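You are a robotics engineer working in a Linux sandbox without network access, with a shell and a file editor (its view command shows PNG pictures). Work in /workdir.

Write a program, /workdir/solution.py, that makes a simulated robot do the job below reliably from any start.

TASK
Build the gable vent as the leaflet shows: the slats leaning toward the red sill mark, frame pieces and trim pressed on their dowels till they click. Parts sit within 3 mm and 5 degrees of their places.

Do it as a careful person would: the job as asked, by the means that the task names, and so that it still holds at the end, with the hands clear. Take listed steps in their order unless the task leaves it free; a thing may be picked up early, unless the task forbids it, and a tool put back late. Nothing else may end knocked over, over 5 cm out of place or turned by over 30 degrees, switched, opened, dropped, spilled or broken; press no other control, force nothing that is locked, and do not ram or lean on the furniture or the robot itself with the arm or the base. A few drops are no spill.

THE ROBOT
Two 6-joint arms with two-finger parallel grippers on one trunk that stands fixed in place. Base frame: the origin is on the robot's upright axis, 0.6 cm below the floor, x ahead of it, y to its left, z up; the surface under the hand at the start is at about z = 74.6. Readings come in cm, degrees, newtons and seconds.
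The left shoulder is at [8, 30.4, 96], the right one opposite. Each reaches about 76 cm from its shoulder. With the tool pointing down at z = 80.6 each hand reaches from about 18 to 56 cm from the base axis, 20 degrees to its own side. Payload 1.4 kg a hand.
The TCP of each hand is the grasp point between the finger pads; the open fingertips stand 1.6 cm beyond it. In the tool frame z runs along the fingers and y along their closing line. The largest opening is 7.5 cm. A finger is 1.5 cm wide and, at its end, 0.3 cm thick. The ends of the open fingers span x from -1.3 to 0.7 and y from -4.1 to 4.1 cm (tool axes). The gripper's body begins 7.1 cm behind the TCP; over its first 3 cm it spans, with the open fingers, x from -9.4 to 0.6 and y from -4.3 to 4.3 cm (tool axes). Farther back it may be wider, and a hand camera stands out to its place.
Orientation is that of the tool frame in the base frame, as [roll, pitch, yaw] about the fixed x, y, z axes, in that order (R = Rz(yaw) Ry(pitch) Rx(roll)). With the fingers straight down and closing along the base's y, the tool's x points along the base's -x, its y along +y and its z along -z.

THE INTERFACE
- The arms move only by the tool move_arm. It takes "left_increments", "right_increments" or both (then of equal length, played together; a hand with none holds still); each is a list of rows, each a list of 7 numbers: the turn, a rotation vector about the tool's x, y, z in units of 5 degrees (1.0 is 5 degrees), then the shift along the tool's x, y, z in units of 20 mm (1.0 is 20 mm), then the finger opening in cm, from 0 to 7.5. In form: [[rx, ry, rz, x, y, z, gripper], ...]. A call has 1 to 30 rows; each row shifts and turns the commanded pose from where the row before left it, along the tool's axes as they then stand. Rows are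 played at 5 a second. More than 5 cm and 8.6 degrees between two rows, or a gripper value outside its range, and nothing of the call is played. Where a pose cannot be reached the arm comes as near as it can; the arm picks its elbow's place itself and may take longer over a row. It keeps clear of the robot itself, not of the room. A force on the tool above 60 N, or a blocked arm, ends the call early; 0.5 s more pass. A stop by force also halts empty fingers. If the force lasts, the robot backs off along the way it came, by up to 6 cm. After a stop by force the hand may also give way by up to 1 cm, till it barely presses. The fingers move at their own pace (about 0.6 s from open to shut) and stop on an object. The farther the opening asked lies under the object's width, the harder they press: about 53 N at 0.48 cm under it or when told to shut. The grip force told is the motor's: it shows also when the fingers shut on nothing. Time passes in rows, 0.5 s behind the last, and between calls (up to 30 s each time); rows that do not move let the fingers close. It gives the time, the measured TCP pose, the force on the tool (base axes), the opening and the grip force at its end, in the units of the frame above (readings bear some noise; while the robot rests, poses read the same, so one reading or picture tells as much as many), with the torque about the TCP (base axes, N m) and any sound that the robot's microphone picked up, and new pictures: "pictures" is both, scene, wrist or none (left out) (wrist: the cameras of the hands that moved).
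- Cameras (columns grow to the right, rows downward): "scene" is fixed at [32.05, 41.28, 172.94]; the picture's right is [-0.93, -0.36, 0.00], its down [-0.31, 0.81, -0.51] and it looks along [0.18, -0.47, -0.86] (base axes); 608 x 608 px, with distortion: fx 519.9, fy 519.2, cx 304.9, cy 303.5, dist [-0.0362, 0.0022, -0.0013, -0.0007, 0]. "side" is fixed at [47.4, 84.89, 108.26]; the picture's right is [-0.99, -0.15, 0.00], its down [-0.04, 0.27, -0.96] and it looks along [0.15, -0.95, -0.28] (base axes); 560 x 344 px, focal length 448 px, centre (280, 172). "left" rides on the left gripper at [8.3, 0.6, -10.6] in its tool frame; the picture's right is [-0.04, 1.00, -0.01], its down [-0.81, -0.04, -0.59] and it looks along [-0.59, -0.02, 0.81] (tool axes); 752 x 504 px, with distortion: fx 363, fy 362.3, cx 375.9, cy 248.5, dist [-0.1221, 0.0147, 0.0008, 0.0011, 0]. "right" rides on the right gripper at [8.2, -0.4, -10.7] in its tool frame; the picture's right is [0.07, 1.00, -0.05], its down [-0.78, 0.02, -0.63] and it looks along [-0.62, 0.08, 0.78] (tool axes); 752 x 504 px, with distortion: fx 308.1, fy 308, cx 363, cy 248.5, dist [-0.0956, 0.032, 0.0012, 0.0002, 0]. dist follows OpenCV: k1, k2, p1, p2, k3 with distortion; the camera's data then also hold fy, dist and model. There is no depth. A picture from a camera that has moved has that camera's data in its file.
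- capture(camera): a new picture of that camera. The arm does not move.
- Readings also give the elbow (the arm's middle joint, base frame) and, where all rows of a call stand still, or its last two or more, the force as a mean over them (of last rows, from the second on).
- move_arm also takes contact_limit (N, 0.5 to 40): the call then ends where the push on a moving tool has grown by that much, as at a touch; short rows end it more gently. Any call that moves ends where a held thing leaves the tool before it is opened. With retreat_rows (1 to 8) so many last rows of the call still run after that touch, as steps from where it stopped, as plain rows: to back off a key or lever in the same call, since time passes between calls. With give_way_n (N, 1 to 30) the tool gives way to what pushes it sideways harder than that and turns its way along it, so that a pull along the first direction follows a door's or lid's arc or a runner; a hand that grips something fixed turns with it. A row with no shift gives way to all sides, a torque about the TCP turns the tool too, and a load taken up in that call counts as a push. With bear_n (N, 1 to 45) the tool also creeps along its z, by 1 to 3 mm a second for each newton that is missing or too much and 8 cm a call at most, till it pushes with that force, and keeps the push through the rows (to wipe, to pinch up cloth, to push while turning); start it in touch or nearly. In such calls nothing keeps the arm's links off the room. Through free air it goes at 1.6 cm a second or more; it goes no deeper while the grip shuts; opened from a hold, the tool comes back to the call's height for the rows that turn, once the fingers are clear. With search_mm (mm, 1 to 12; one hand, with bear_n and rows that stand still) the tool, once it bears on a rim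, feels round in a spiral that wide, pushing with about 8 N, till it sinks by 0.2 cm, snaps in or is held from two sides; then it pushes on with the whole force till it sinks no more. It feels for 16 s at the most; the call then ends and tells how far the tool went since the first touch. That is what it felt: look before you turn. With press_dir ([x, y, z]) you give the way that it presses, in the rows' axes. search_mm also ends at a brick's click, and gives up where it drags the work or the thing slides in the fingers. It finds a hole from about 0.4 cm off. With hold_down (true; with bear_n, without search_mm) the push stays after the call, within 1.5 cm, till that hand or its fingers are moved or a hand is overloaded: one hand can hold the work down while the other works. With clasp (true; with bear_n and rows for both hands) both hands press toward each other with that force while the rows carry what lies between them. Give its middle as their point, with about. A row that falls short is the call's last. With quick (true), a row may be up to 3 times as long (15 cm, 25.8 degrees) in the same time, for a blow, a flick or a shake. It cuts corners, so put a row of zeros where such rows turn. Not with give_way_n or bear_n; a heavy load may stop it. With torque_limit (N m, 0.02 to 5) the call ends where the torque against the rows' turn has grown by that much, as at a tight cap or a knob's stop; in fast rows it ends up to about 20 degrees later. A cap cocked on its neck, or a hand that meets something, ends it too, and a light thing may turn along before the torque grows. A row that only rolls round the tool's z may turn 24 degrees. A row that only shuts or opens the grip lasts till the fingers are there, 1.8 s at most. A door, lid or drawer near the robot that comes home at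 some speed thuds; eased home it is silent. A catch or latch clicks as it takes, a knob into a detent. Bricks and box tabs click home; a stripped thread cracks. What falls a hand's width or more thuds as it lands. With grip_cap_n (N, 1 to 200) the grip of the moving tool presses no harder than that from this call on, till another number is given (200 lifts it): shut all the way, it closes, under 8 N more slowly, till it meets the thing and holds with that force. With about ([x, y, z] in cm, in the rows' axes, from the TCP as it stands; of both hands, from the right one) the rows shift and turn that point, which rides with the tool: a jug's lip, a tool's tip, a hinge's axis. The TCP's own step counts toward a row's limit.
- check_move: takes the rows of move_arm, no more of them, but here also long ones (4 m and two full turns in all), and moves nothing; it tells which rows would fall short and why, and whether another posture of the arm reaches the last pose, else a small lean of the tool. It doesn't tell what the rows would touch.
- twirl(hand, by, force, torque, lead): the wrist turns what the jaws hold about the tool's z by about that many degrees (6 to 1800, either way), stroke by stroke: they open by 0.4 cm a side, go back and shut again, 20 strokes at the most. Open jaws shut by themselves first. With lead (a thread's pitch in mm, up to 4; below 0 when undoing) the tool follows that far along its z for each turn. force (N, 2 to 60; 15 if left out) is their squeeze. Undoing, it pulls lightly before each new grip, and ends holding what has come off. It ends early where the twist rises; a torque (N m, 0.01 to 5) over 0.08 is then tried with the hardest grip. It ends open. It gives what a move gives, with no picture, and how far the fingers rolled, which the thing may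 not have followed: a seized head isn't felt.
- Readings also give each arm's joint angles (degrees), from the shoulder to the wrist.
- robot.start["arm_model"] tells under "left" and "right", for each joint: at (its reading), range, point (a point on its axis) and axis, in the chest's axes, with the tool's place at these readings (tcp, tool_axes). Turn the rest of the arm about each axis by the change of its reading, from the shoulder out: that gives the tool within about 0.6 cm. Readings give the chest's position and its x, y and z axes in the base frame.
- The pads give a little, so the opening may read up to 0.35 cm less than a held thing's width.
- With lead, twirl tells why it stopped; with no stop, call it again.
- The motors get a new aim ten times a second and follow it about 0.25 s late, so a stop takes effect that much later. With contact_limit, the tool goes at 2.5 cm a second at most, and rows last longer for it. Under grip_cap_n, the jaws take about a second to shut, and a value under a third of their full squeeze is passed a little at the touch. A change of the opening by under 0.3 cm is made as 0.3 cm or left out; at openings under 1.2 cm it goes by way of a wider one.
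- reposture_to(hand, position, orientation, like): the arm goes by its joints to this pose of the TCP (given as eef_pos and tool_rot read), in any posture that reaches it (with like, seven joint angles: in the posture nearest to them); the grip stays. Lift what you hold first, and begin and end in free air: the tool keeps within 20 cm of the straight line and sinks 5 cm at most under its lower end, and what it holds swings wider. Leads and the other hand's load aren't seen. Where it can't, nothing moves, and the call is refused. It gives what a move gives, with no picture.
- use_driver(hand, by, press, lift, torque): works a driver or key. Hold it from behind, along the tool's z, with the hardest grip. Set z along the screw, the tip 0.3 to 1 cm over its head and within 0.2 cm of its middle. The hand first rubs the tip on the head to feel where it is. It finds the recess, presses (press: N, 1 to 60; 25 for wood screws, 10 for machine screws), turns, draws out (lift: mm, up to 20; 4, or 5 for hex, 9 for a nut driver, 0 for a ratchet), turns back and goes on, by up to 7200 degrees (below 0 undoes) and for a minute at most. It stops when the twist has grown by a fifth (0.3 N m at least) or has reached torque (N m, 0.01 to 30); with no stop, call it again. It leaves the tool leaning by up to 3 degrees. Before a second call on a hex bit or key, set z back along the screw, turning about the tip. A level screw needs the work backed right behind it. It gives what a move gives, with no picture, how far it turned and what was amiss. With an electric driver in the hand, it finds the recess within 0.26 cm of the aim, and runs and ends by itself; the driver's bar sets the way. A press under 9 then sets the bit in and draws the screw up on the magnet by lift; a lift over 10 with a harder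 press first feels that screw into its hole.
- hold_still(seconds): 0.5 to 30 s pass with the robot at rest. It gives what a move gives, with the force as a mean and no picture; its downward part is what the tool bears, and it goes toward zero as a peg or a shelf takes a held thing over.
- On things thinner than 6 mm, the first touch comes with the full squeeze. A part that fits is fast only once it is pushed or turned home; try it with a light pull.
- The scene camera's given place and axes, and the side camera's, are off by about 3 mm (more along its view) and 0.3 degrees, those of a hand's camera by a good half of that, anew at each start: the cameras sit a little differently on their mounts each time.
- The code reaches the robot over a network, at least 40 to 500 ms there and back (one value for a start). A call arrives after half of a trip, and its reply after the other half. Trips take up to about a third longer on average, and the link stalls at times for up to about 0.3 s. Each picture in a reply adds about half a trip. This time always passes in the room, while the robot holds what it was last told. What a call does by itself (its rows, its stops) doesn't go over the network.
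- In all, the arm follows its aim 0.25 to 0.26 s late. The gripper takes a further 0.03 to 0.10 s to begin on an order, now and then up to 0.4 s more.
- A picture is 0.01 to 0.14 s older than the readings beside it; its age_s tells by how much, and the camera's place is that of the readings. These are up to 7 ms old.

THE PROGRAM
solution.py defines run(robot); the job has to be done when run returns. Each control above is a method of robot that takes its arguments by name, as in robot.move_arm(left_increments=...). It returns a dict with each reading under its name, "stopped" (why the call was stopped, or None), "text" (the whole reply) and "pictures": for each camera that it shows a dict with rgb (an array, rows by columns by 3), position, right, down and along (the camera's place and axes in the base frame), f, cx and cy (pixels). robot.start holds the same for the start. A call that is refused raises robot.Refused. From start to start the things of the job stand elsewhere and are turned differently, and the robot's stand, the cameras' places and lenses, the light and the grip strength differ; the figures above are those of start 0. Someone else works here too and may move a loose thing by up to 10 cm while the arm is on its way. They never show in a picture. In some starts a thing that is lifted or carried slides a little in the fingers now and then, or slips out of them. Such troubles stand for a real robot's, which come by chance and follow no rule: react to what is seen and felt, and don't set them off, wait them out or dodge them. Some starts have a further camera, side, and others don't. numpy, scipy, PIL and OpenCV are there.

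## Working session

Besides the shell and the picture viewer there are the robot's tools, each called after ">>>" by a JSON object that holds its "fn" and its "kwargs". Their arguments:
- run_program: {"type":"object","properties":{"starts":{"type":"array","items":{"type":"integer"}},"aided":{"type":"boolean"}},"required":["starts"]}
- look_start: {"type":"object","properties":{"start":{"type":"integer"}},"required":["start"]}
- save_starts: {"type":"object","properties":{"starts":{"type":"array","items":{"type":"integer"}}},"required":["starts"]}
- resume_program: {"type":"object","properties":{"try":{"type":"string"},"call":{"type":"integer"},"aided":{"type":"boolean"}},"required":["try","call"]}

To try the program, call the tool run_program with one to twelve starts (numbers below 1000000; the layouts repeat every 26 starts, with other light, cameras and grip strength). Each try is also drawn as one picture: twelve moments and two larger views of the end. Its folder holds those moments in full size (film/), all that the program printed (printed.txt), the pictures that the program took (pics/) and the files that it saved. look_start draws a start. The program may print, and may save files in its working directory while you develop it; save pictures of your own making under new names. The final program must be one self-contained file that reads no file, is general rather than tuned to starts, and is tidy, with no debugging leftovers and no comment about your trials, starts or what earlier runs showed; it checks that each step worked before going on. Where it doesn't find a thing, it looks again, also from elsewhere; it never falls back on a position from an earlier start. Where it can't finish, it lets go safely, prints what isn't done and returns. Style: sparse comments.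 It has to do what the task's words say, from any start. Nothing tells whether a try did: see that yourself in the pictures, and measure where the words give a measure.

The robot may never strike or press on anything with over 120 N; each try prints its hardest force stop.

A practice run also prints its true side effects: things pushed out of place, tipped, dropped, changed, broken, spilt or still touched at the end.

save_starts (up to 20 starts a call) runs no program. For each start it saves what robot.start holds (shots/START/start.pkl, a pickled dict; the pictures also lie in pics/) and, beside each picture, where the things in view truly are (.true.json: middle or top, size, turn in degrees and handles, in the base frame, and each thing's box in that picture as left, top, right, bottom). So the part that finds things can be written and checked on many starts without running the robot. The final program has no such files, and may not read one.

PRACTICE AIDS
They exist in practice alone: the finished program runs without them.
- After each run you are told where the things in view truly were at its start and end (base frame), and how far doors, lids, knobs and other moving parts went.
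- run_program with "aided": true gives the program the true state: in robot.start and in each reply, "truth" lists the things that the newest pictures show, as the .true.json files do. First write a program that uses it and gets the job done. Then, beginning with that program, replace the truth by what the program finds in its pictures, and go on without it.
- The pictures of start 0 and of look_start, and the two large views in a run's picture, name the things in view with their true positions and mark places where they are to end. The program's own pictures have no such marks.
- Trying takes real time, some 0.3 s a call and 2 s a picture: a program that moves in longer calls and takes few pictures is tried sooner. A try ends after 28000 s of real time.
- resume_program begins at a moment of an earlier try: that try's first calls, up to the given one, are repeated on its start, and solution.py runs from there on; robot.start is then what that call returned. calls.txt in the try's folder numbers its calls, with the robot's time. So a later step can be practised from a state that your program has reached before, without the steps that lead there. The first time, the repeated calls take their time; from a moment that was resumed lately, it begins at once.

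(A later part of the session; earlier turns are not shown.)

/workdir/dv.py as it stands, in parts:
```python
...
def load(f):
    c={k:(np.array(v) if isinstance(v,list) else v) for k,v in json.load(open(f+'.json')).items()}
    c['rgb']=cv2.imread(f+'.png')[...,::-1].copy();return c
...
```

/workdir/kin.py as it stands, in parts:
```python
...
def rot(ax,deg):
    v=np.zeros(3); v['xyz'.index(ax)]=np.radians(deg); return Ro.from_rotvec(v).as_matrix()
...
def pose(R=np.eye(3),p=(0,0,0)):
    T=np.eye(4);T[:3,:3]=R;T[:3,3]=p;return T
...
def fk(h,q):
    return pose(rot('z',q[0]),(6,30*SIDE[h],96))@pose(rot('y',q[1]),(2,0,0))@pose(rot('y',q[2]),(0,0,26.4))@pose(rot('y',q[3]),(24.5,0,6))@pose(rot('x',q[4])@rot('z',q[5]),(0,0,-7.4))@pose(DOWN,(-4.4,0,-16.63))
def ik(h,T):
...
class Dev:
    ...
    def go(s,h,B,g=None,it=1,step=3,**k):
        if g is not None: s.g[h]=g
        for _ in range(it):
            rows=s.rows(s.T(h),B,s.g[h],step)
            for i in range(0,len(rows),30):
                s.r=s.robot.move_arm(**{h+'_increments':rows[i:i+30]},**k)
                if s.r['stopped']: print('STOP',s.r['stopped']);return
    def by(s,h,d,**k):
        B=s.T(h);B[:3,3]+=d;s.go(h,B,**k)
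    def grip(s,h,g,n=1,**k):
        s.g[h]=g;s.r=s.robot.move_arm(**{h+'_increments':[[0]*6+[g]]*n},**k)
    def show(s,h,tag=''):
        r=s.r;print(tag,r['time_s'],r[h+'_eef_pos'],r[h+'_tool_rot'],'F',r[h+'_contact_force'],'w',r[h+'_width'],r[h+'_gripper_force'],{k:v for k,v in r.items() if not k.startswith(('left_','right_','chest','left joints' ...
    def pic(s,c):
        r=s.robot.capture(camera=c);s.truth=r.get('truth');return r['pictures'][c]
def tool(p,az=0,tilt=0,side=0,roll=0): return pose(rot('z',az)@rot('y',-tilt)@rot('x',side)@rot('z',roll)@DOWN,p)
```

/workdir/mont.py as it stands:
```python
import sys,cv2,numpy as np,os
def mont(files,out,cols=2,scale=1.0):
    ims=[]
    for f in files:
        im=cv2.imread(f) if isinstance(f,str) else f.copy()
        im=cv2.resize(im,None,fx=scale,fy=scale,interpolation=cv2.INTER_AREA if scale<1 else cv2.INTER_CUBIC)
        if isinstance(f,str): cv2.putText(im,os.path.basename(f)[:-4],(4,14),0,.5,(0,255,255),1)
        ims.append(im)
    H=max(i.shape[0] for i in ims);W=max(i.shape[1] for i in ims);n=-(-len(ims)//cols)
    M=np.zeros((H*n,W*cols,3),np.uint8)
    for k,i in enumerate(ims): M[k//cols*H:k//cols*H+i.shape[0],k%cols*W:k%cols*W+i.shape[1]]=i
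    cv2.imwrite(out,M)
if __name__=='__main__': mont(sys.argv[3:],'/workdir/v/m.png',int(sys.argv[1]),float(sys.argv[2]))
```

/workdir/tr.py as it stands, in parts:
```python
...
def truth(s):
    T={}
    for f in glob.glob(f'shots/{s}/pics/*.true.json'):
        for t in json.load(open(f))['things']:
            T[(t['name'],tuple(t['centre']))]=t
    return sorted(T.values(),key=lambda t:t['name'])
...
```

View /workdir/v/m.png

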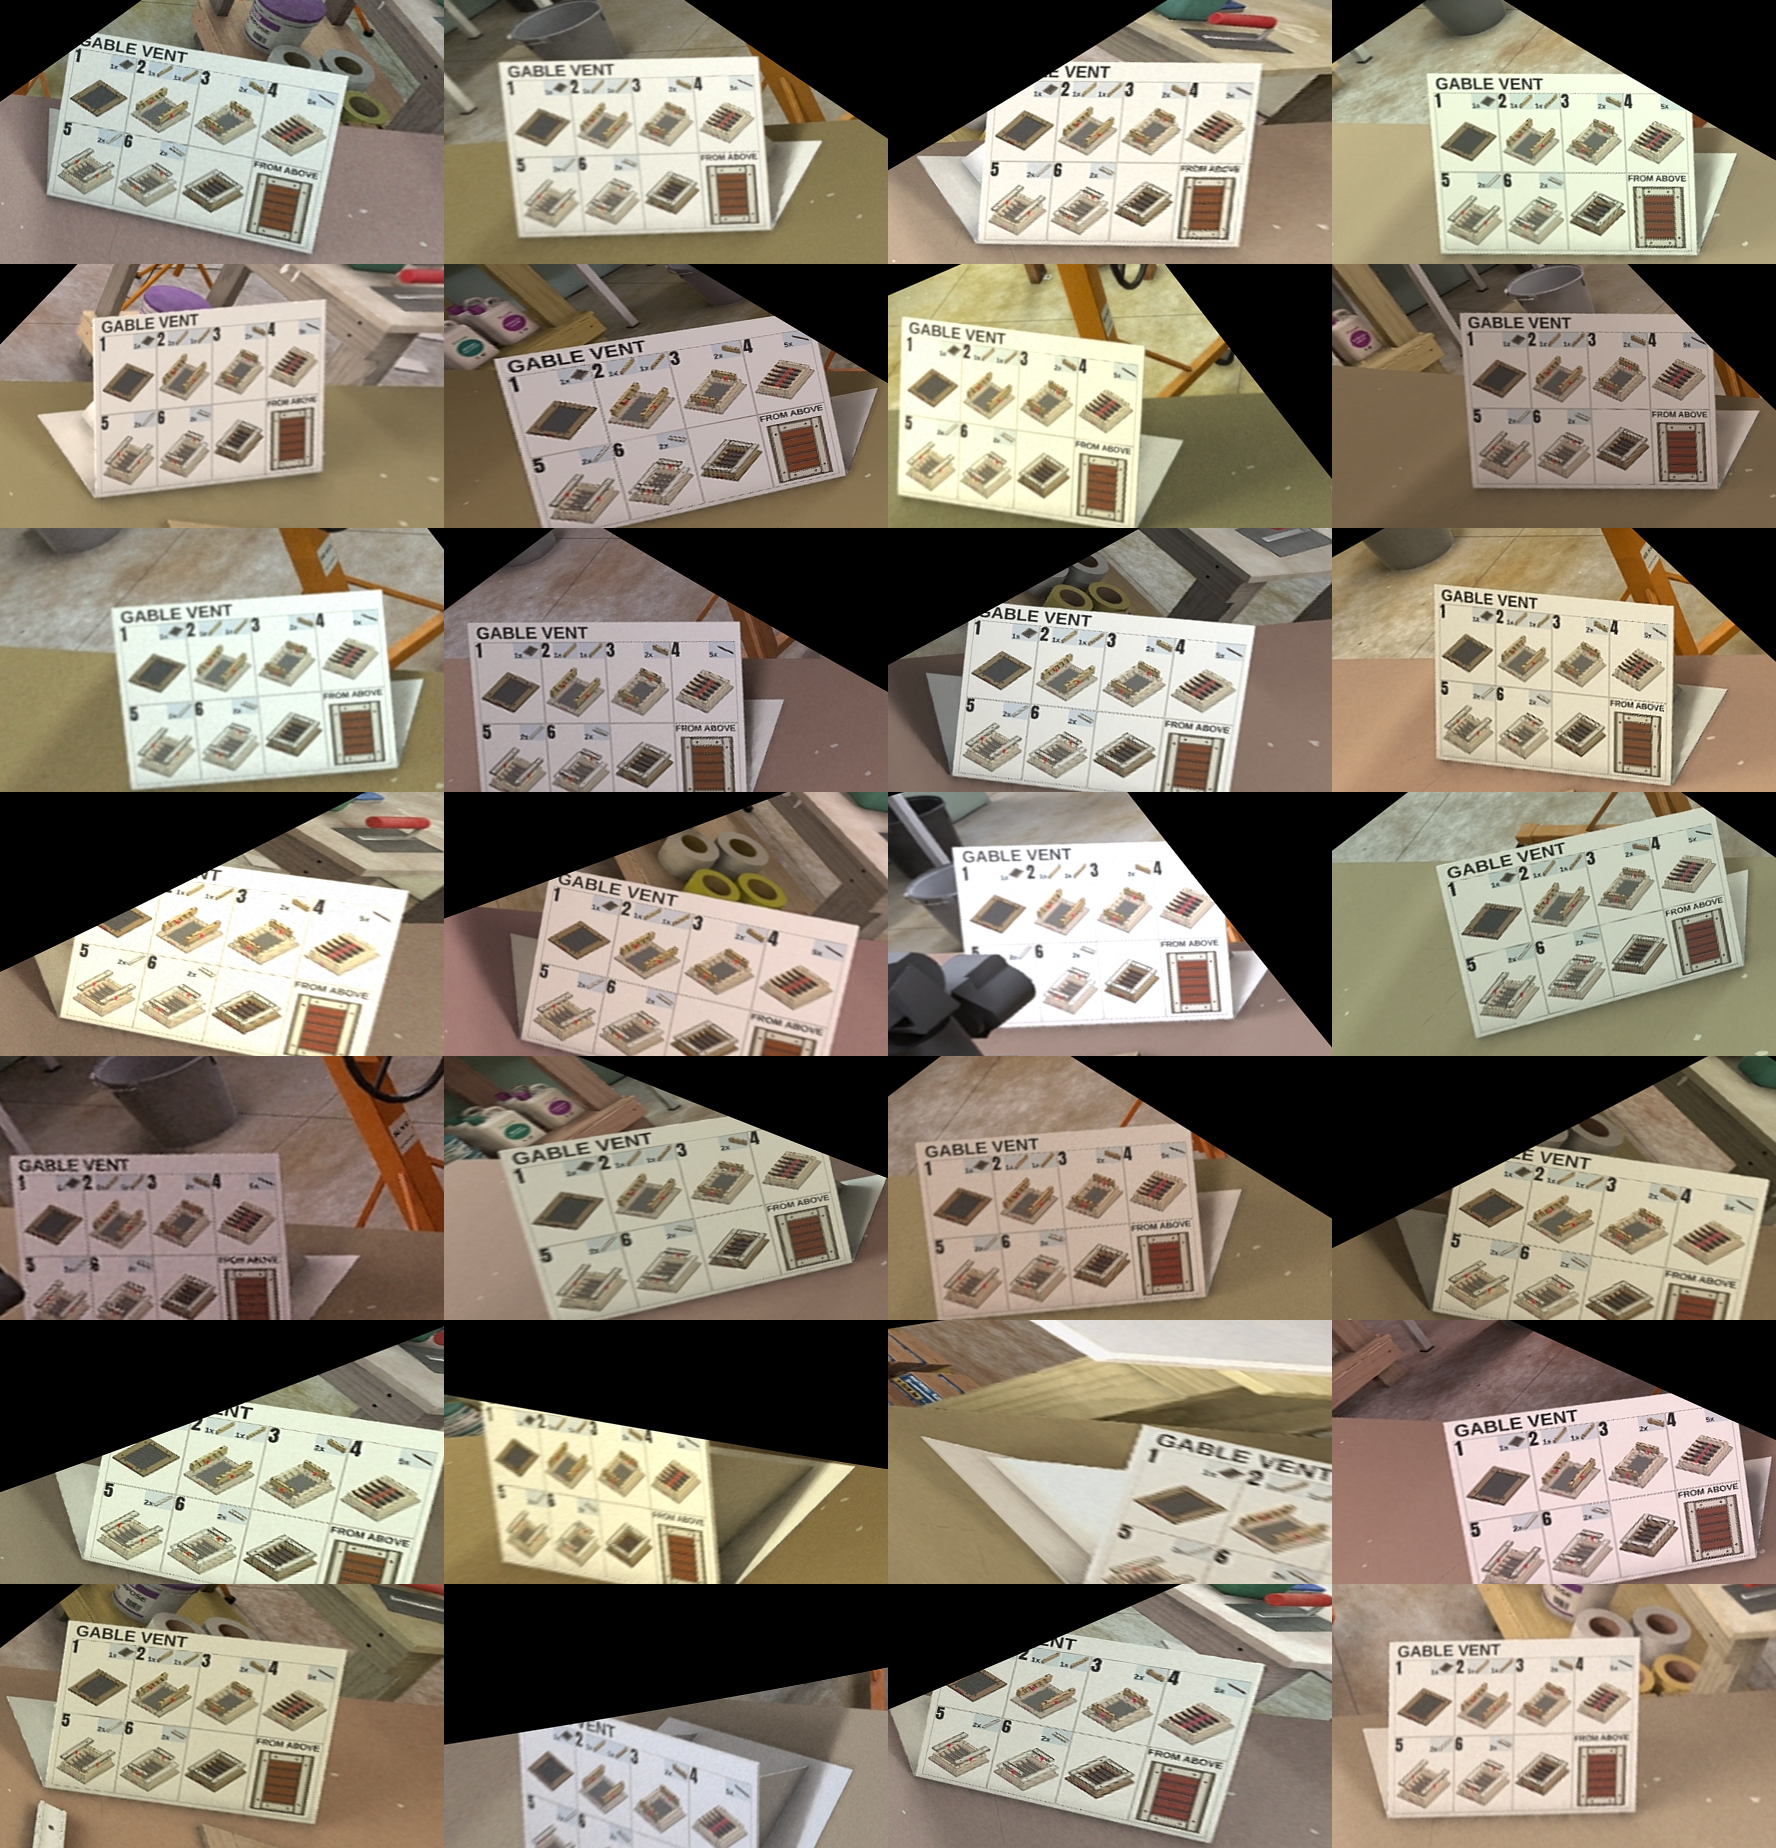

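>>> {"fn": "run_program", "kwargs": {"starts": [0], "aided": true}}

```text
start 0: the program ran to its end; ended at 25 s after 20 calls; force stops 0; side effects: none; picture: runs/005_start0/film.png
truly, at the start (base frame, cm): screened back frame middle [58.8, -15.2, 75.6], turned -94.0 degrees; cedar slat middle [32.6, -37.8, 77.9], turned 98.0 degrees; cedar slat middle [36.8, -36.8, 77.9], turned 90.0 degrees; cedar slat middle [40.3, -36.8, 77.9], turned 90.0 degrees; cedar slat middle [43.9, -36.8, 77.9], turned 90.0 degrees; cedar slat middle [47.4, -36.8, 77.9], turned 90.0 degrees; left jamb middle [47.8, 17.9, 78.2], turned 84.0 degrees; right jamb middle [51.5, 8.0, 78.2], turned -102.0 degrees; frame rail middle [51.9, -36.8, 78.2], turned -99.0 degrees; frame rail middle [58.8, -35.8, 78.2], turned 82.0 degrees; long trim middle [55.6, 30.6, 76.1], turned -91.0 degrees; long trim middle [49.3, 24.3, 76.1], turned 82.0 degrees; short trim middle [34.7, -50.7, 76.1], turned 12.0 degrees; short trim middle [61.3, -52.7, 76.1], turned 104.0 degrees; slat board middle [46.1, -41.3, 76.9], turned -90.0 degrees; jamb board middle [48.6, 20.4, 76.9], turned -97.0 degrees
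truly, at the end (base frame, cm): screened back frame middle [65.3, -10.5, 75.6], turned -95.0 degrees; cedar slat middle [32.6, -37.8, 77.9], turned 98.0 degrees; cedar slat middle [36.8, -36.8, 77.9], turned 90.0 degrees; cedar slat middle [40.3, -36.8, 77.9], turned 90.0 degrees; cedar slat middle [43.9, -36.8, 77.9], turned 90.0 degrees; cedar slat middle [47.4, -36.8, 77.9], turned 90.0 degrees; left jamb middle [47.8, 17.9, 78.2], turned 84.0 degrees; right jamb middle [51.5, 8.0, 78.2], turned -102.0 degrees; frame rail middle [51.9, -36.8, 78.2], turned -99.0 degrees; frame rail middle [58.8, -35.8, 78.2], turned 82.0 degrees; long trim middle [55.6, 30.6, 76.1], turned -91.0 degrees; long trim middle [49.3, 24.3, 76.1], turned 82.0 degrees; short trim middle [34.7, -50.7, 76.1], turned 12.0 degrees; short trim middle [61.3, -52.7, 76.1], turned 104.0 degrees; slat board middle [46.1, -41.3, 76.9], turned -90.0 degrees; jamb board middle [48.6, 20.4, 76.9], turned -97.0 degrees
touch 8.1 [46.88, -18.63, 76.31] [-179.9, 15.0, 179.9] F [-0.4, -1.5, 3.5] w 3.02 0.1 {}
 9.1 [46.89, -18.63, 76.35] [-179.9, 15.1, 179.9] F [1.3, -1.1, 2.0] w 3.02 0.1 {}
 10.1 [46.85, -18.69, 76.34] [-179.6, 15.1, 180.0] F [-1.4, -1.1, 1.6] w 0.0 36.6 {}
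 13.7 [38.79, -15.78, 76.36] [-178.4, 18.5, 179.7] F [5.9, -0.2, 0.0] w 0.0 36.3 {}
{'name': 'screened back frame', 'centre': [65.3, -10.5, 75.6], 'size': [22.0, 28.0, 2.1], 'yaw': -95.0, 'tilt': 0, 'foot_top_z': [74.6, 76.7]}
 14.9 [38.34, -15.55, 76.33] [-179.1, 18.1, -171.0] F [3.1, 0.2, 1.2] w 0.0 36.9 {}
{'name': 'screened back frame', 'centre': [65.3, -10.5, 75.6], 'size': [22.0, 28.0, 2.1], 'yaw': -95.0, 'tilt': 0, 'foot_top_z': [74.6, 76.7]}
 17.5 [31.86, -15.65, 76.37] [-179.2, 17.3, -170.3] F [5.6, 0.9, -1.7] w 0.0 37.1 {}
{'name': 'screened back frame', 'centre': [65.3, -10.5, 75.6], 'size': [22.0, 28.0, 2.1], 'yaw': -95.0, 'tilt': 0, 'foot_top_z': [74.6, 76.7]}
 19.9 [30.61, -16.22, 80.77] [-178.8, 14.2, -170.0] F [0.9, -0.7, -3.9] w 0.0 36.3 {}
{'name': 'screened back frame', 'centre': [65.3, -10.5, 75.6], 'size': [22.0, 28.0, 2.1], 'yaw': -95.0, 'tilt': 0, 'foot_top_z': [74.6, 76.7]}
 22.4 [31.24, -15.82, 76.7] [-179.2, 15.3, -170.1] F [-0.1, -0.9, 2.3] w 0.0 37.0 {}
```

```bash
cd /workdir && python3 mont.py 3 0.6 $(ls runs/005_start0/pics/*right.png | grep -v 000_)
cat > solution.py <<'E'
import sys; sys.path.insert(0,'/workdir')
from kin import *
def run(robot):
    d=Dev(robot);h='right'
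    for z in (8,3.5,2.5,2.5):
        d.pic('scene');t=d.truth[0];print(t)
        F=pose(rot('z',t['yaw']),t['centre'])
        p=(F@[4.35,-11.7,0,1])[:3]
        d.go(h,tool(p+[0,0,z],15,15),g=3,it=2)
    d.go(h,tool(p+[0,0,1.8],15,15),g=3,it=2);d.pic(h)
    d.grip(h,0);d.show(h)
    d.by(h,[-10,0,0],step=.7);d.show(h);d.pic(h);print(d.truth[0])
    T=d.T(h);T[:3,:3]=rot('z',10)@T[:3,:3];d.go(h,T);d.show(h);d.pic('scene');print(d.truth[0])
    d.by(h,[-10,0,0],step=.7);d.show(h);d.pic('scene');print(d.truth[0])
    d.by(h,[0,0,5],step=.7);d.show(h);d.pic('side');print(d.truth[0])
    d.by(h,[0,0,-4.5],step=.7);d.show(h)
    d.grip(h,3);d.by(h,[0,0,10])
E
```

```text
(no output)
```

View /workdir/v/m.png

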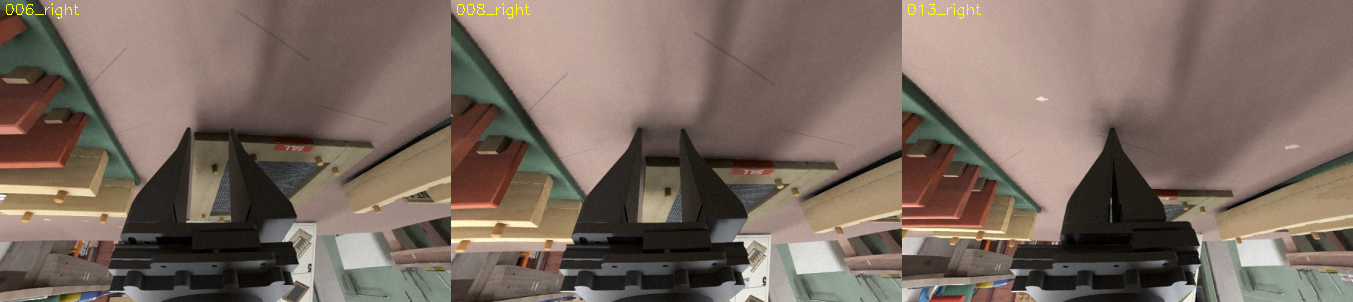

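>>> {"fn": "run_program", "kwargs": {"starts": [0], "aided": true}}

```text
start 0: the program ran to its end; ended at 28 s after 27 calls; force stops 0; side effects: none; picture: runs/006_start0/film.png
truly, at the start (base frame, cm): screened back frame middle [58.8, -15.2, 75.6], turned -94.0 degrees; cedar slat middle [32.6, -37.8, 77.9], turned 98.0 degrees; cedar slat middle [36.8, -36.8, 77.9], turned 90.0 degrees; cedar slat middle [40.3, -36.8, 77.9], turned 90.0 degrees; cedar slat middle [43.9, -36.8, 77.9], turned 90.0 degrees; cedar slat middle [47.4, -36.8, 77.9], turned 90.0 degrees; left jamb middle [47.8, 17.9, 78.2], turned 84.0 degrees; right jamb middle [51.5, 8.0, 78.2], turned -102.0 degrees; frame rail middle [51.9, -36.8, 78.2], turned -99.0 degrees; frame rail middle [58.8, -35.8, 78.2], turned 82.0 degrees; long trim middle [55.6, 30.6, 76.1], turned -91.0 degrees; long trim middle [49.3, 24.3, 76.1], turned 82.0 degrees; short trim middle [34.7, -50.7, 76.1], turned 12.0 degrees; short trim middle [61.3, -52.7, 76.1], turned 104.0 degrees; slat board middle [46.1, -41.3, 76.9], turned -90.0 degrees; jamb board middle [48.6, 20.4, 76.9], turned -97.0 degrees
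truly, at the end (base frame, cm): screened back frame middle [38.8, -13.9, 75.6], turned -85.0 degrees; cedar slat middle [32.6, -37.8, 77.9], turned 98.0 degrees; cedar slat middle [36.8, -36.8, 77.9], turned 90.0 degrees; cedar slat middle [40.3, -36.8, 77.9], turned 90.0 degrees; cedar slat middle [43.9, -36.8, 77.9], turned 90.0 degrees; cedar slat middle [47.4, -36.8, 77.9], turned 90.0 degrees; left jamb middle [47.8, 17.9, 78.2], turned 84.0 degrees; right jamb middle [51.5, 8.0, 78.2], turned -102.0 degrees; frame rail middle [51.9, -36.8, 78.2], turned -99.0 degrees; frame rail middle [58.8, -35.8, 78.2], turned 82.0 degrees; long trim middle [55.6, 30.6, 76.1], turned -91.0 degrees; long trim middle [49.3, 24.3, 76.1], turned 82.0 degrees; short trim middle [34.7, -50.7, 76.1], turned 12.0 degrees; short trim middle [61.3, -52.7, 76.1], turned 104.0 degrees; slat board middle [46.1, -41.3, 76.9], turned -90.0 degrees; jamb board middle [48.6, 20.4, 76.9], turned -97.0 degrees
{'name': 'screened back frame', 'centre': [58.8, -15.2, 75.6], 'size': [22.0, 28.0, 2.1], 'yaw': -94.0, 'tilt': 0, 'foot_top_z': [74.6, 76.7]}
{'name': 'screened back frame', 'centre': [58.8, -15.2, 75.6], 'size': [22.0, 28.0, 2.1], 'yaw': -94.0, 'tilt': 0, 'foot_top_z': [74.6, 76.7]}
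{'name': 'screened back frame', 'centre': [58.8, -15.2, 75.6], 'size': [22.0, 28.0, 2.1], 'yaw': -94.0, 'tilt': 0, 'foot_top_z': [74.6, 76.7]}
{'name': 'screened back frame', 'centre': [58.8, -15.2, 75.6], 'size': [22.0, 28.0, 2.1], 'yaw': -94.0, 'tilt': 0, 'foot_top_z': [74.6, 76.7]}
 12.1 [46.83, -18.65, 77.43] [-179.8, 15.1, -164.9] F [-1.8, -1.8, 2.5] w 0.65 53.0 {}
 15.7 [38.1, -18.55, 77.43] [-179.4, 16.7, -164.4] F [4.7, 0.1, 2.8] w 0.68 53.1 {}
{'name': 'screened back frame', 'centre': [50.0, -14.8, 75.6], 'size': [22.0, 28.0, 2.1], 'yaw': -91.0, 'tilt': 0, 'foot_top_z': [74.6, 76.7]}
 16.9 [37.92, -18.65, 77.44] [-179.0, 16.5, -156.1] F [3.2, 0.2, 1.2] w 0.65 52.8 {}
{'name': 'screened back frame', 'centre': [49.6, -14.2, 75.6], 'size': [22.0, 28.0, 2.1], 'yaw': -87.0, 'tilt': 0, 'foot_top_z': [74.6, 76.7]}
 20.8 [28.1, -18.8, 77.48] [-179.5, 15.7, -154.6] F [4.1, -0.1, 1.4] w 0.65 53.1 {'right hand out of reach, approached as far as the arm can': "row 15 (row 15: the arm would meet the robot's body; short by 0.4 cm and 0.0 degrees)"}
{'name': 'screened back frame', 'centre': [39.6, -14.1, 75.6], 'size': [22.0, 28.0, 2.1], 'yaw': -86.0, 'tilt': 0, 'foot_top_z': [74.6, 76.7]}
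 23.1 [26.12, -19.7, 81.48] [-179.8, 11.7, -154.8] F [-0.6, 0.5, -5.9] w 0.65 53.2 {}
{'name': 'screened back frame', 'centre': [37.2, -14.8, 77.8], 'size': [22.0, 28.0, 2.1], 'yaw': -85.0, 'tilt': 8, 'foot_top_z': [74.6, 81.1]}
 25.4 [27.52, -18.97, 78.05] [179.9, 14.5, -155.0] F [-0.6, 0.4, 2.2] w 0.65 52.6 {}
```

```bash
cd /workdir && cat > solution.py <<'E'
import sys,pickle; sys.path.insert(0,'/workdir')
from kin import *
def run(robot):
    d=Dev(robot);h='left';rng=np.random.default_rng(0)
    C=d.T(h);log=[]
    def cmd(B,n=None,still=0):
        nonlocal C
        rows=d.rows(C,B,7.5,n=n)+[[0]*6+[7.5]]*still
        d.r=robot.move_arm(left_increments=rows);C=B
        log.append((ik(h,C),ik(h,d.T(h)),d.r['time_s'],d.r['left_contact_force'],d.r['left_wrist_torque'],C,d.T(h)))
    cmd(tool((40,5,88),-20,10));q=ik(h,C)
    for i in range(4): cmd(C)
    cmd(C,still=20)
    for sg in (1,-1,1):
        for i in range(12): q=q+sg*.2;cmd(fk(h,q))
    for i in range(12): q=q+rng.normal(0,1,6)*.8;cmd(fk(h,q))
    for i in range(6): q=q+(-1)**i*np.array([4,-4,-4,4,4,4]);cmd(fk(h,q),n=[2,2,5,5,15,15][i])
    cmd(C,still=20)
    pickle.dump(log,open('log.pkl','wb'))
    for az,tilt in [(0,0),(0,35),(-90,0)]:
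      for y in (0,25):
        o=[]
        for z in (77,81,85,89,93):
            A=tool((42,y,z),az,tilt);B=tool((14,y,z),az,tilt)
            r=robot.check_move(left_increments=d.rows(C,A,7.5,n=1)+d.rows(A,B,7.5,n=28))
            t=r.get('left hand would fall short','')
            o.append((z,43-int(t.split('(row ')[1].split(':')[0]),t.split(': ')[1][:32][-12:]) if t else (z,))
        print(az,tilt,y,o)
E
```

```text
(no output)
```

>>> {"fn": "run_program", "kwargs": {"starts": [1], "aided": true}}

```text
start 1: the program ran to its end; ended at 65 s after 91 calls; force stops 0; side effects: none; picture: runs/007_start1/film.png
truly, at the start (base frame, cm): screened back frame middle [56.8, 0.7, 75.0], turned -88.0 degrees; cedar slat middle [38.3, -25.8, 77.4], turned 82.0 degrees; cedar slat middle [41.7, -27.2, 77.4], turned 82.0 degrees; cedar slat middle [45.3, -27.7, 77.4], turned 82.0 degrees; cedar slat middle [48.9, -28.3, 77.4], turned 82.0 degrees; cedar slat middle [51.2, -28.5, 77.4], turned 82.0 degrees; left jamb middle [43.3, 27.5, 77.7], turned 96.0 degrees; right jamb middle [41.7, 19.3, 77.7], turned 107.0 degrees; frame rail middle [57.5, -30.7, 77.7], turned 93.0 degrees; frame rail middle [67.0, -26.5, 75.8], turned 37.0 degrees; long trim middle [48.8, 42.8, 75.6], turned -74.0 degrees; long trim middle [45.0, 34.5, 75.6], turned 99.0 degrees; short trim middle [40.4, -42.6, 75.6], turned -157.0 degrees; short trim middle [67.8, -38.3, 75.2], turned 72.0 degrees; jamb board middle [46.6, 32.3, 76.3], turned -73.0 degrees; slat board middle [50.5, -33.2, 76.3], turned -98.0 degrees
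truly, at the end (base frame, cm): screened back frame middle [56.8, 0.7, 75.0], turned -88.0 degrees; cedar slat middle [38.3, -25.8, 77.4], turned 82.0 degrees; cedar slat middle [41.7, -27.2, 77.4], turned 82.0 degrees; cedar slat middle [45.3, -27.7, 77.4], turned 82.0 degrees; cedar slat middle [48.9, -28.3, 77.4], turned 82.0 degrees; cedar slat middle [51.2, -28.5, 77.4], turned 82.0 degrees; left jamb middle [43.3, 27.5, 77.7], turned 96.0 degrees; right jamb middle [41.7, 19.3, 77.7], turned 107.0 degrees; frame rail middle [57.5, -30.7, 77.7], turned 93.0 degrees; frame rail middle [67.0, -26.5, 75.8], turned 37.0 degrees; long trim middle [48.8, 42.8, 75.6], turned -74.0 degrees; long trim middle [45.0, 34.5, 75.6], turned 99.0 degrees; short trim middle [40.4, -42.6, 75.6], turned -157.0 degrees; short trim middle [67.8, -38.3, 75.2], turned 72.0 degrees; jamb board middle [46.6, 32.3, 76.3], turned -73.0 degrees; slat board middle [50.5, -33.2, 76.3], turned -98.0 degrees
0 0 0 [(77, 16, "he robot's b"), (81, 16, "he robot's b"), (85, 16, "he robot's b"), (89,), (93, 42, '1 is at the ')]
0 0 25 [(77, 19, "he robot's b"), (81, 21, "he robot's b"), (85, 21, "he robot's b"), (89, 19, "he robot's b"), (93,)]
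0 35 0 [(77, 31, "he robot's b"), (81, 31, "he robot's b"), (85, 17, "he robot's b"), (89,), (93,)]
0 35 25 [(77, 31, "he robot's b"), (81, 31, "he robot's b"), (85, 24, "he robot's b"), (89, 26, "he robot's b"), (93, 26, "he robot's b")]
-90 0 0 [(77, 22, "he robot's b"), (81, 22, "he robot's b"), (85, 20, "he robot's b"), (89,), (93, 42, '1 is at the ')]
-90 0 25 [(77, 22, "he robot's b"), (81, 22, "he robot's b"), (85, 20, "he robot's b"), (89, 17, "he robot's b"), (93, 16, "he robot's b")]
```

```bash
cd /workdir && python3 -c "
import pickle,glob
from kin import *
L=pickle.load(open(sorted(glob.glob('runs/*/log.pkl'))[-1],'rb'))
q0=L[0][0]
for i,l in enumerate(L): print(i,' '.join(f'{x:5.2f}' for x in l[0]-L[max(i-1,0)][0]) if i>40 else f'{(l[0]-q0)[0]:.1f}','|',' '.join(f'{x:5.2f}' for x in l[0]-l[1]))
"
```

```text
0 0.0 | -0.24  0.69 -0.37  0.11  0.81  0.55
1 0.0 | -0.23  0.59 -0.25 -0.03  0.74  0.54
2 0.0 | -0.23  0.59 -0.25 -0.03  0.74  0.54
3 0.0 | -0.23  0.59 -0.25 -0.03  0.74  0.54
4 0.0 | -0.23  0.59 -0.25 -0.03  0.74  0.54
5 0.0 | -0.23  0.59 -0.25 -0.03  0.74  0.54
6 0.2 | -0.12  0.70 -0.11  0.16  0.75  0.62
7 0.4 | -0.04  0.72  0.14  0.13  0.78  0.42
8 0.6 |  0.15  0.78  0.37  0.29  0.43  0.24
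9 0.8 |  0.26  0.72 -0.05  0.32  0.62  0.38
10 1.0 |  0.18  0.85 -0.01  0.53  0.76  0.45
11 1.2 |  0.27  0.57  0.14  0.12  0.64  0.42
12 1.4 |  0.10  0.65  0.15  0.34  0.92  0.58
13 1.6 |  0.27  0.78 -0.15  0.54  0.63  0.49
14 1.8 |  0.20  0.50 -0.12  0.23  0.84  0.42
15 2.0 |  0.24  0.47  0.06  0.26  0.72  0.37
16 2.2 |  0.35  0.63  0.15  0.34  0.46  0.34
17 2.4 |  0.41  0.69  0.14  0.36  0.61  0.47
18 2.2 |  0.21  0.43  0.01  0.06  0.44  0.26
19 2.0 |  0.18  0.26 -0.16 -0.11  0.22  0.10
20 1.8 | -0.04  0.05 -0.34 -0.06  0.15 -0.07
21 1.6 | -0.19 -0.06 -0.64 -0.12  0.02 -0.12
22 1.4 | -0.10 -0.25 -0.52 -0.04 -0.24 -0.09
23 1.2 | -0.17 -0.50 -0.50 -0.26 -0.29 -0.42
24 1.0 | -0.21 -0.67 -0.69 -0.06 -0.48 -0.27
25 0.8 | -0.05 -0.90 -0.47 -0.23 -0.70 -0.41
26 0.6 | -0.18 -1.07 -0.37 -0.22 -0.51 -0.35
27 0.4 | -0.30 -1.17 -0.36 -0.32 -0.39 -0.32
28 0.2 | -0.25 -1.19 -0.37 -0.23 -0.46 -0.45
29 0.0 | -0.23 -0.93 -0.56 -0.00 -0.49 -0.53
30 0.2 | -0.05 -0.78 -0.33  0.29 -0.38 -0.12
31 0.4 | -0.10 -0.53 -0.18  0.44 -0.05  0.14
32 0.6 |  0.10 -0.31 -0.22  0.70 -0.04  0.14
33 0.8 |  0.30 -0.06 -0.09  0.69  0.12  0.32
34 1.0 |  0.23 -0.06  0.34  0.34  0.34  0.38
35 1.2 |  0.32  0.21 -0.01  0.31  0.29  0.25
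36 1.4 |  0.33  0.32 -0.01  0.06  0.48  0.22
37 1.6 |  0.28  0.58  0.05  0.37  0.44  0.27
38 1.8 |  0.30  0.76  0.07  0.44  0.62  0.34
39 2.0 |  0.43  0.54  0.06  0.14  0.53  0.37
40 2.2 |  0.29  0.85  0.06  0.52  0.70  0.52
41  0.20  0.20  0.20  0.20  0.20  0.20 |  0.39  0.73  0.15  0.40  0.59  0.49
42  0.10 -0.11  0.51  0.08 -0.43  0.29 |  0.19  0.66 -0.21  0.41  0.32  0.46
43  1.04  0.76 -0.56 -1.01 -0.50  0.03 |  0.36  1.03 -0.83  0.02 -0.25  0.28
44 -1.86 -0.18 -1.00 -0.59 -0.44 -0.25 | -0.21  0.66 -0.89 -0.30 -0.49  0.06
45  0.33  0.83 -0.10  1.09 -0.53  0.28 |  0.05  0.88 -0.87  0.55 -0.69  0.19
46  0.72  0.08 -0.59 -0.74 -0.37  0.18 |  0.43  0.59 -0.63  0.08 -0.69  0.14
47 -0.81 -0.17 -0.13  0.43  0.17  0.28 | -0.13  0.47 -0.69  0.30 -0.49  0.38
48 -0.52 -0.10  0.63  1.19 -1.01  1.21 | -0.19  0.42 -0.29  0.93 -0.49  0.42
49  1.08  0.63  0.21 -0.25  1.17  1.57 |  0.55  0.90 -0.48  0.56  0.18  0.30
50  1.44  1.05  0.29 -0.97 -0.00  0.53 |  0.24  1.12 -0.29  0.12  0.30  0.47
51 -1.03  0.32  0.34  0.56 -0.95 -0.53 | -0.25  0.99 -0.16  0.51 -0.31 -0.01
52 -0.35 -0.94  1.39 -0.40  0.26 -0.21 | -0.17 -0.00  0.70 -0.00 -0.20 -0.15
53  1.27  1.06  0.51 -1.76  0.04  0.55 |  0.36  0.86 -0.01 -0.00 -0.08  0.34
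54  4.00 -4.00 -4.00  4.00  4.00  4.00 |  0.19 -0.62 -1.48  1.16  0.74  0.49
55 -4.00  4.00  4.00 -4.00 -4.00 -4.00 |  0.07  1.08 -0.37  0.17 -0.67 -0.68
56  4.00 -4.00 -4.00  4.00  4.00  4.00 |  0.33 -0.77 -0.96  0.80  0.74  0.55
57 -4.00  4.00  4.00 -4.00 -4.00 -4.00 | -0.22  0.81 -0.23  0.04 -0.56 -0.49
58  4.00 -4.00 -4.00  4.00  4.00  4.00 |  0.17 -1.09 -0.71  0.63  0.73  0.40
59 -4.00  4.00  4.00 -4.00 -4.00 -4.00 | -0.18  0.76  0.22 -0.38 -0.87 -0.45
60  0.00  0.00  0.00  0.00  0.00  0.00 | -0.19  0.78  0.20 -0.37 -0.87 -0.43
```

```bash
cd /workdir && cat > solution.py <<'E'
import sys,pickle; sys.path.insert(0,'/workdir')
from kin import *
def run(robot):
    d=Dev(robot);h='left';rng=np.random.default_rng(0)
    C=d.T(h);log=[]
    def cmd(B,n=None,still=0,**k):
        nonlocal C
        rows=d.rows(C,B,7.5,n=n)+[[0]*6+[7.5]]*still
        d.r=robot.move_arm(left_increments=rows,**k);C=B
        log.append((ik(h,C),ik(h,d.T(h)),d.r['time_s'],d.r['left_contact_force'],d.r['left_wrist_torque'],C,d.T(h)))
    cmd(tool((40,5,88),-20,10));cmd(C);q=ik(h,C);p0=d.T(h)[:3,3]
    o=[]
    for i in range(10): cmd(pose(p=(0,0,.01*(-1)**i))@C);o.append(d.T(h)[:3,3]-p0)
    print(np.array(o).T)
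    DB=np.array([.25,.8,.35,.3,.6,.42])
    for mode in (0,1):
      for trial in range(5):
        G=tool(np.array([42,0,86])+rng.normal(0,2,3)*[1,1,.5],-10+rng.normal(0,5),15+rng.normal(0,3));cmd(G);qg=ik(h,G);o=[]
        for it in range(8):
            o.append(np.linalg.norm(G[:3,3]-d.T(h)[:3,3]))
            qm=ik(h,d.T(h));e=qg-qm;qc=ik(h,C)
            if mode==0: qn=qc+e*.8
            else:
                lag=qc-qm;qn=qc+.7*e+np.where(abs(e)>.1,.5*np.maximum(0,DB-lag*np.sign(e))*np.sign(e),0)
            cmd(fk(h,qn),still=1)
        print(mode,np.array(o),qg-ik(h,d.T(h)))
        if trial>=3:
            o=[];p0=d.T(h)[:3,3]
            for i in range(5): cmd(pose(p=(0,0,-.3))@C,**({'contact_limit':15} if trial==4 else {}));o.append(d.T(h)[:3,3]-p0)
            print(np.array(o).T)
    pickle.dump(log,open('log.pkl','wb'))
    cmd(tool((38,6,92),-90,35))
    for T in [tool((38,-10,89),0,10),tool((38,-10,89),85,10),tool((42,-10,89),-70,0,10)]:
        d.go('right',T,it=2);d.show('right');d.pic('left')
    d.pic('side');d.pic('scene');d.show('left')
E
```

```text
(no output)
```

>>> {"fn": "run_program", "kwargs": {"starts": [1], "aided": true}}

```text
start 1: the program ran to its end; ended at 129 s after 134 calls; force stops 0; side effects: none; picture: runs/008_start1/film.png
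truly, at the start (base frame, cm): screened back frame middle [56.8, 0.7, 75.0], turned -88.0 degrees; cedar slat middle [38.3, -25.8, 77.4], turned 82.0 degrees; cedar slat middle [41.7, -27.2, 77.4], turned 82.0 degrees; cedar slat middle [45.3, -27.7, 77.4], turned 82.0 degrees; cedar slat middle [48.9, -28.3, 77.4], turned 82.0 degrees; cedar slat middle [51.2, -28.5, 77.4], turned 82.0 degrees; left jamb middle [43.3, 27.5, 77.7], turned 96.0 degrees; right jamb middle [41.7, 19.3, 77.7], turned 107.0 degrees; frame rail middle [57.5, -30.7, 77.7], turned 93.0 degrees; frame rail middle [67.0, -26.5, 75.8], turned 37.0 degrees; long trim middle [48.8, 42.8, 75.6], turned -74.0 degrees; long trim middle [45.0, 34.5, 75.6], turned 99.0 degrees; short trim middle [40.4, -42.6, 75.6], turned -157.0 degrees; short trim middle [67.8, -38.3, 75.2], turned 72.0 degrees; jamb board middle [46.6, 32.3, 76.3], turned -73.0 degrees; slat board middle [50.5, -33.2, 76.3], turned -98.0 degrees
truly, at the end (base frame, cm): screened back frame middle [56.8, 0.7, 75.0], turned -88.0 degrees; cedar slat middle [38.3, -25.8, 77.4], turned 82.0 degrees; cedar slat middle [41.7, -27.2, 77.4], turned 82.0 degrees; cedar slat middle [45.3, -27.7, 77.4], turned 82.0 degrees; cedar slat middle [48.9, -28.3, 77.4], turned 82.0 degrees; cedar slat middle [51.2, -28.5, 77.4], turned 82.0 degrees; left jamb middle [43.3, 27.5, 77.7], turned 96.0 degrees; right jamb middle [41.7, 19.3, 77.7], turned 107.0 degrees; frame rail middle [57.5, -30.7, 77.7], turned 93.0 degrees; frame rail middle [67.0, -26.5, 75.8], turned 37.0 degrees; long trim middle [48.8, 42.8, 75.6], turned -74.0 degrees; long trim middle [45.0, 34.5, 75.6], turned 99.0 degrees; short trim middle [40.4, -42.6, 75.6],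 turned -157.0 degrees; short trim middle [67.8, -38.3, 75.2], turned 72.0 degrees; slat board middle [50.5, -33.2, 76.3], turned -98.0 degrees; jamb board middle [46.6, 32.3, 76.3], turned -73.0 degrees
[[0. 0. 0. 0. 0. 0. 0. 0. 0. 0.]
 [0. 0. 0. 0. 0. 0. 0. 0. 0. 0.]
 [0. 0. 0. 0. 0. 0. 0. 0. 0. 0.]]
0 [0.46 0.07 0.06 0.03 0.03 0.03 0.03 0.04] [-0.03  0.    0.04  0.01  0.07 -0.04]
0 [0.97 0.12 0.12 0.07 0.06 0.06 0.06 0.06] [-0.02  0.08  0.    0.05  0.06  0.01]
0 [0.67 0.18 0.07 0.06 0.04 0.17 0.2  0.11] [ 0.03 -0.2   0.14 -0.   -0.2  -0.03]
0 [0.71 0.23 0.13 0.13 0.12 0.09 0.08 0.08] [ 0.04  0.02  0.12 -0.18 -0.01 -0.08]
[[ 0.1   0.18  0.2   0.28  0.32]
 [-0.04 -0.08 -0.19 -0.25 -0.21]
 [ 0.01 -0.01 -0.13 -0.18 -0.38]]
0 [0.74 0.21 0.2  0.05 0.05 0.04 0.04 0.2 ] [-0.04 -0.12  0.5  -0.4   0.2  -0.1 ]
[[ 0.04  0.05  0.22  0.15  0.24]
 [-0.07 -0.1  -0.12 -0.09 -0.16]
 [-0.01 -0.12 -0.18 -0.44 -0.47]]
1 [0.45 0.17 0.11 0.13 0.1  0.14 0.16 0.07] [ 0.08 -0.05  0.1   0.11  0.01 -0.04]
1 [0.72 0.32 0.15 0.15 0.14 0.05 0.07 0.07] [ 0.03 -0.1   0.31 -0.35 -0.12  0.05]
1 [0.89 0.21 0.12 0.04 0.04 0.04 0.06 0.04] [-0.02  0.02 -0.1   0.11  0.    0.04]
1 [0.5  0.47 0.08 0.09 0.13 0.19 0.17 0.22] [ 0.06  0.07 -0.03 -0.29 -0.03  0.1 ]
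[[ 0.04  0.27  0.3   0.35  0.37]
 [-0.1  -0.2  -0.23 -0.22 -0.27]
 [-0.18 -0.23 -0.46 -0.78 -1.1 ]]
1 [0.72 0.18 0.15 0.11 0.17 0.15 0.09 0.08] [ 0.03  0.08 -0.28  0.26 -0.01  0.08]
[[ 0.04  0.08  0.1   0.07  0.17]
 [-0.05 -0.07 -0.04 -0.05 -0.1 ]
 [-0.01 -0.06 -0.34 -0.65 -0.98]]
 119.2 [38.04, -9.92, 88.98] [180.0, 9.7, 180.0] F [-5.2, -3.6, -2.5] w 7.5 0.1 {}
 123.1 [37.89, -9.99, 88.67] [179.6, 9.8, -95.0] F [6.1, 4.0, 0.0] w 7.5 0.1 {}
 129.1 [41.61, -9.98, 88.98] [170.4, -0.1, 110.3] F [9.0, 3.1, -0.4] w 7.5 0.1 {}
 129.1 [37.89, 6.13, 91.28] [-179.1, 34.2, 90.5] F [-0.5, -0.2, -1.9] w 7.5 0.1 {}
```

```bash
cd /workdir && R=$(ls -d runs/* | tail -1); python3 mont.py 2 1 $(ls $R/pics/*.png | grep -v 000_ | head -4); head -12 $R/printed.txt
```

```text
[[0. 0. 0. 0. 0. 0. 0. 0. 0. 0.]
 [0. 0. 0. 0. 0. 0. 0. 0. 0. 0.]
 [0. 0. 0. 0. 0. 0. 0. 0. 0. 0.]]
0 [0.46 0.07 0.06 0.03 0.03 0.03 0.03 0.04] [-0.03  0.    0.04  0.01  0.07 -0.04]
0 [0.97 0.12 0.12 0.07 0.06 0.06 0.06 0.06] [-0.02  0.08  0.    0.05  0.06  0.01]
0 [0.67 0.18 0.07 0.06 0.04 0.17 0.2  0.11] [ 0.03 -0.2   0.14 -0.   -0.2  -0.03]
0 [0.71 0.23 0.13 0.13 0.12 0.09 0.08 0.08] [ 0.04  0.02  0.12 -0.18 -0.01 -0.08]
[[ 0.1   0.18  0.2   0.28  0.32]
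 [-0.04 -0.08 -0.19 -0.25 -0.21]
 [ 0.01 -0.01 -0.13 -0.18 -0.38]]
0 [0.74 0.21 0.2  0.05 0.05 0.04 0.04 0.2 ] [-0.04 -0.12  0.5  -0.4   0.2  -0.1 ]
[[ 0.04  0.05  0.22  0.15  0.24]
```

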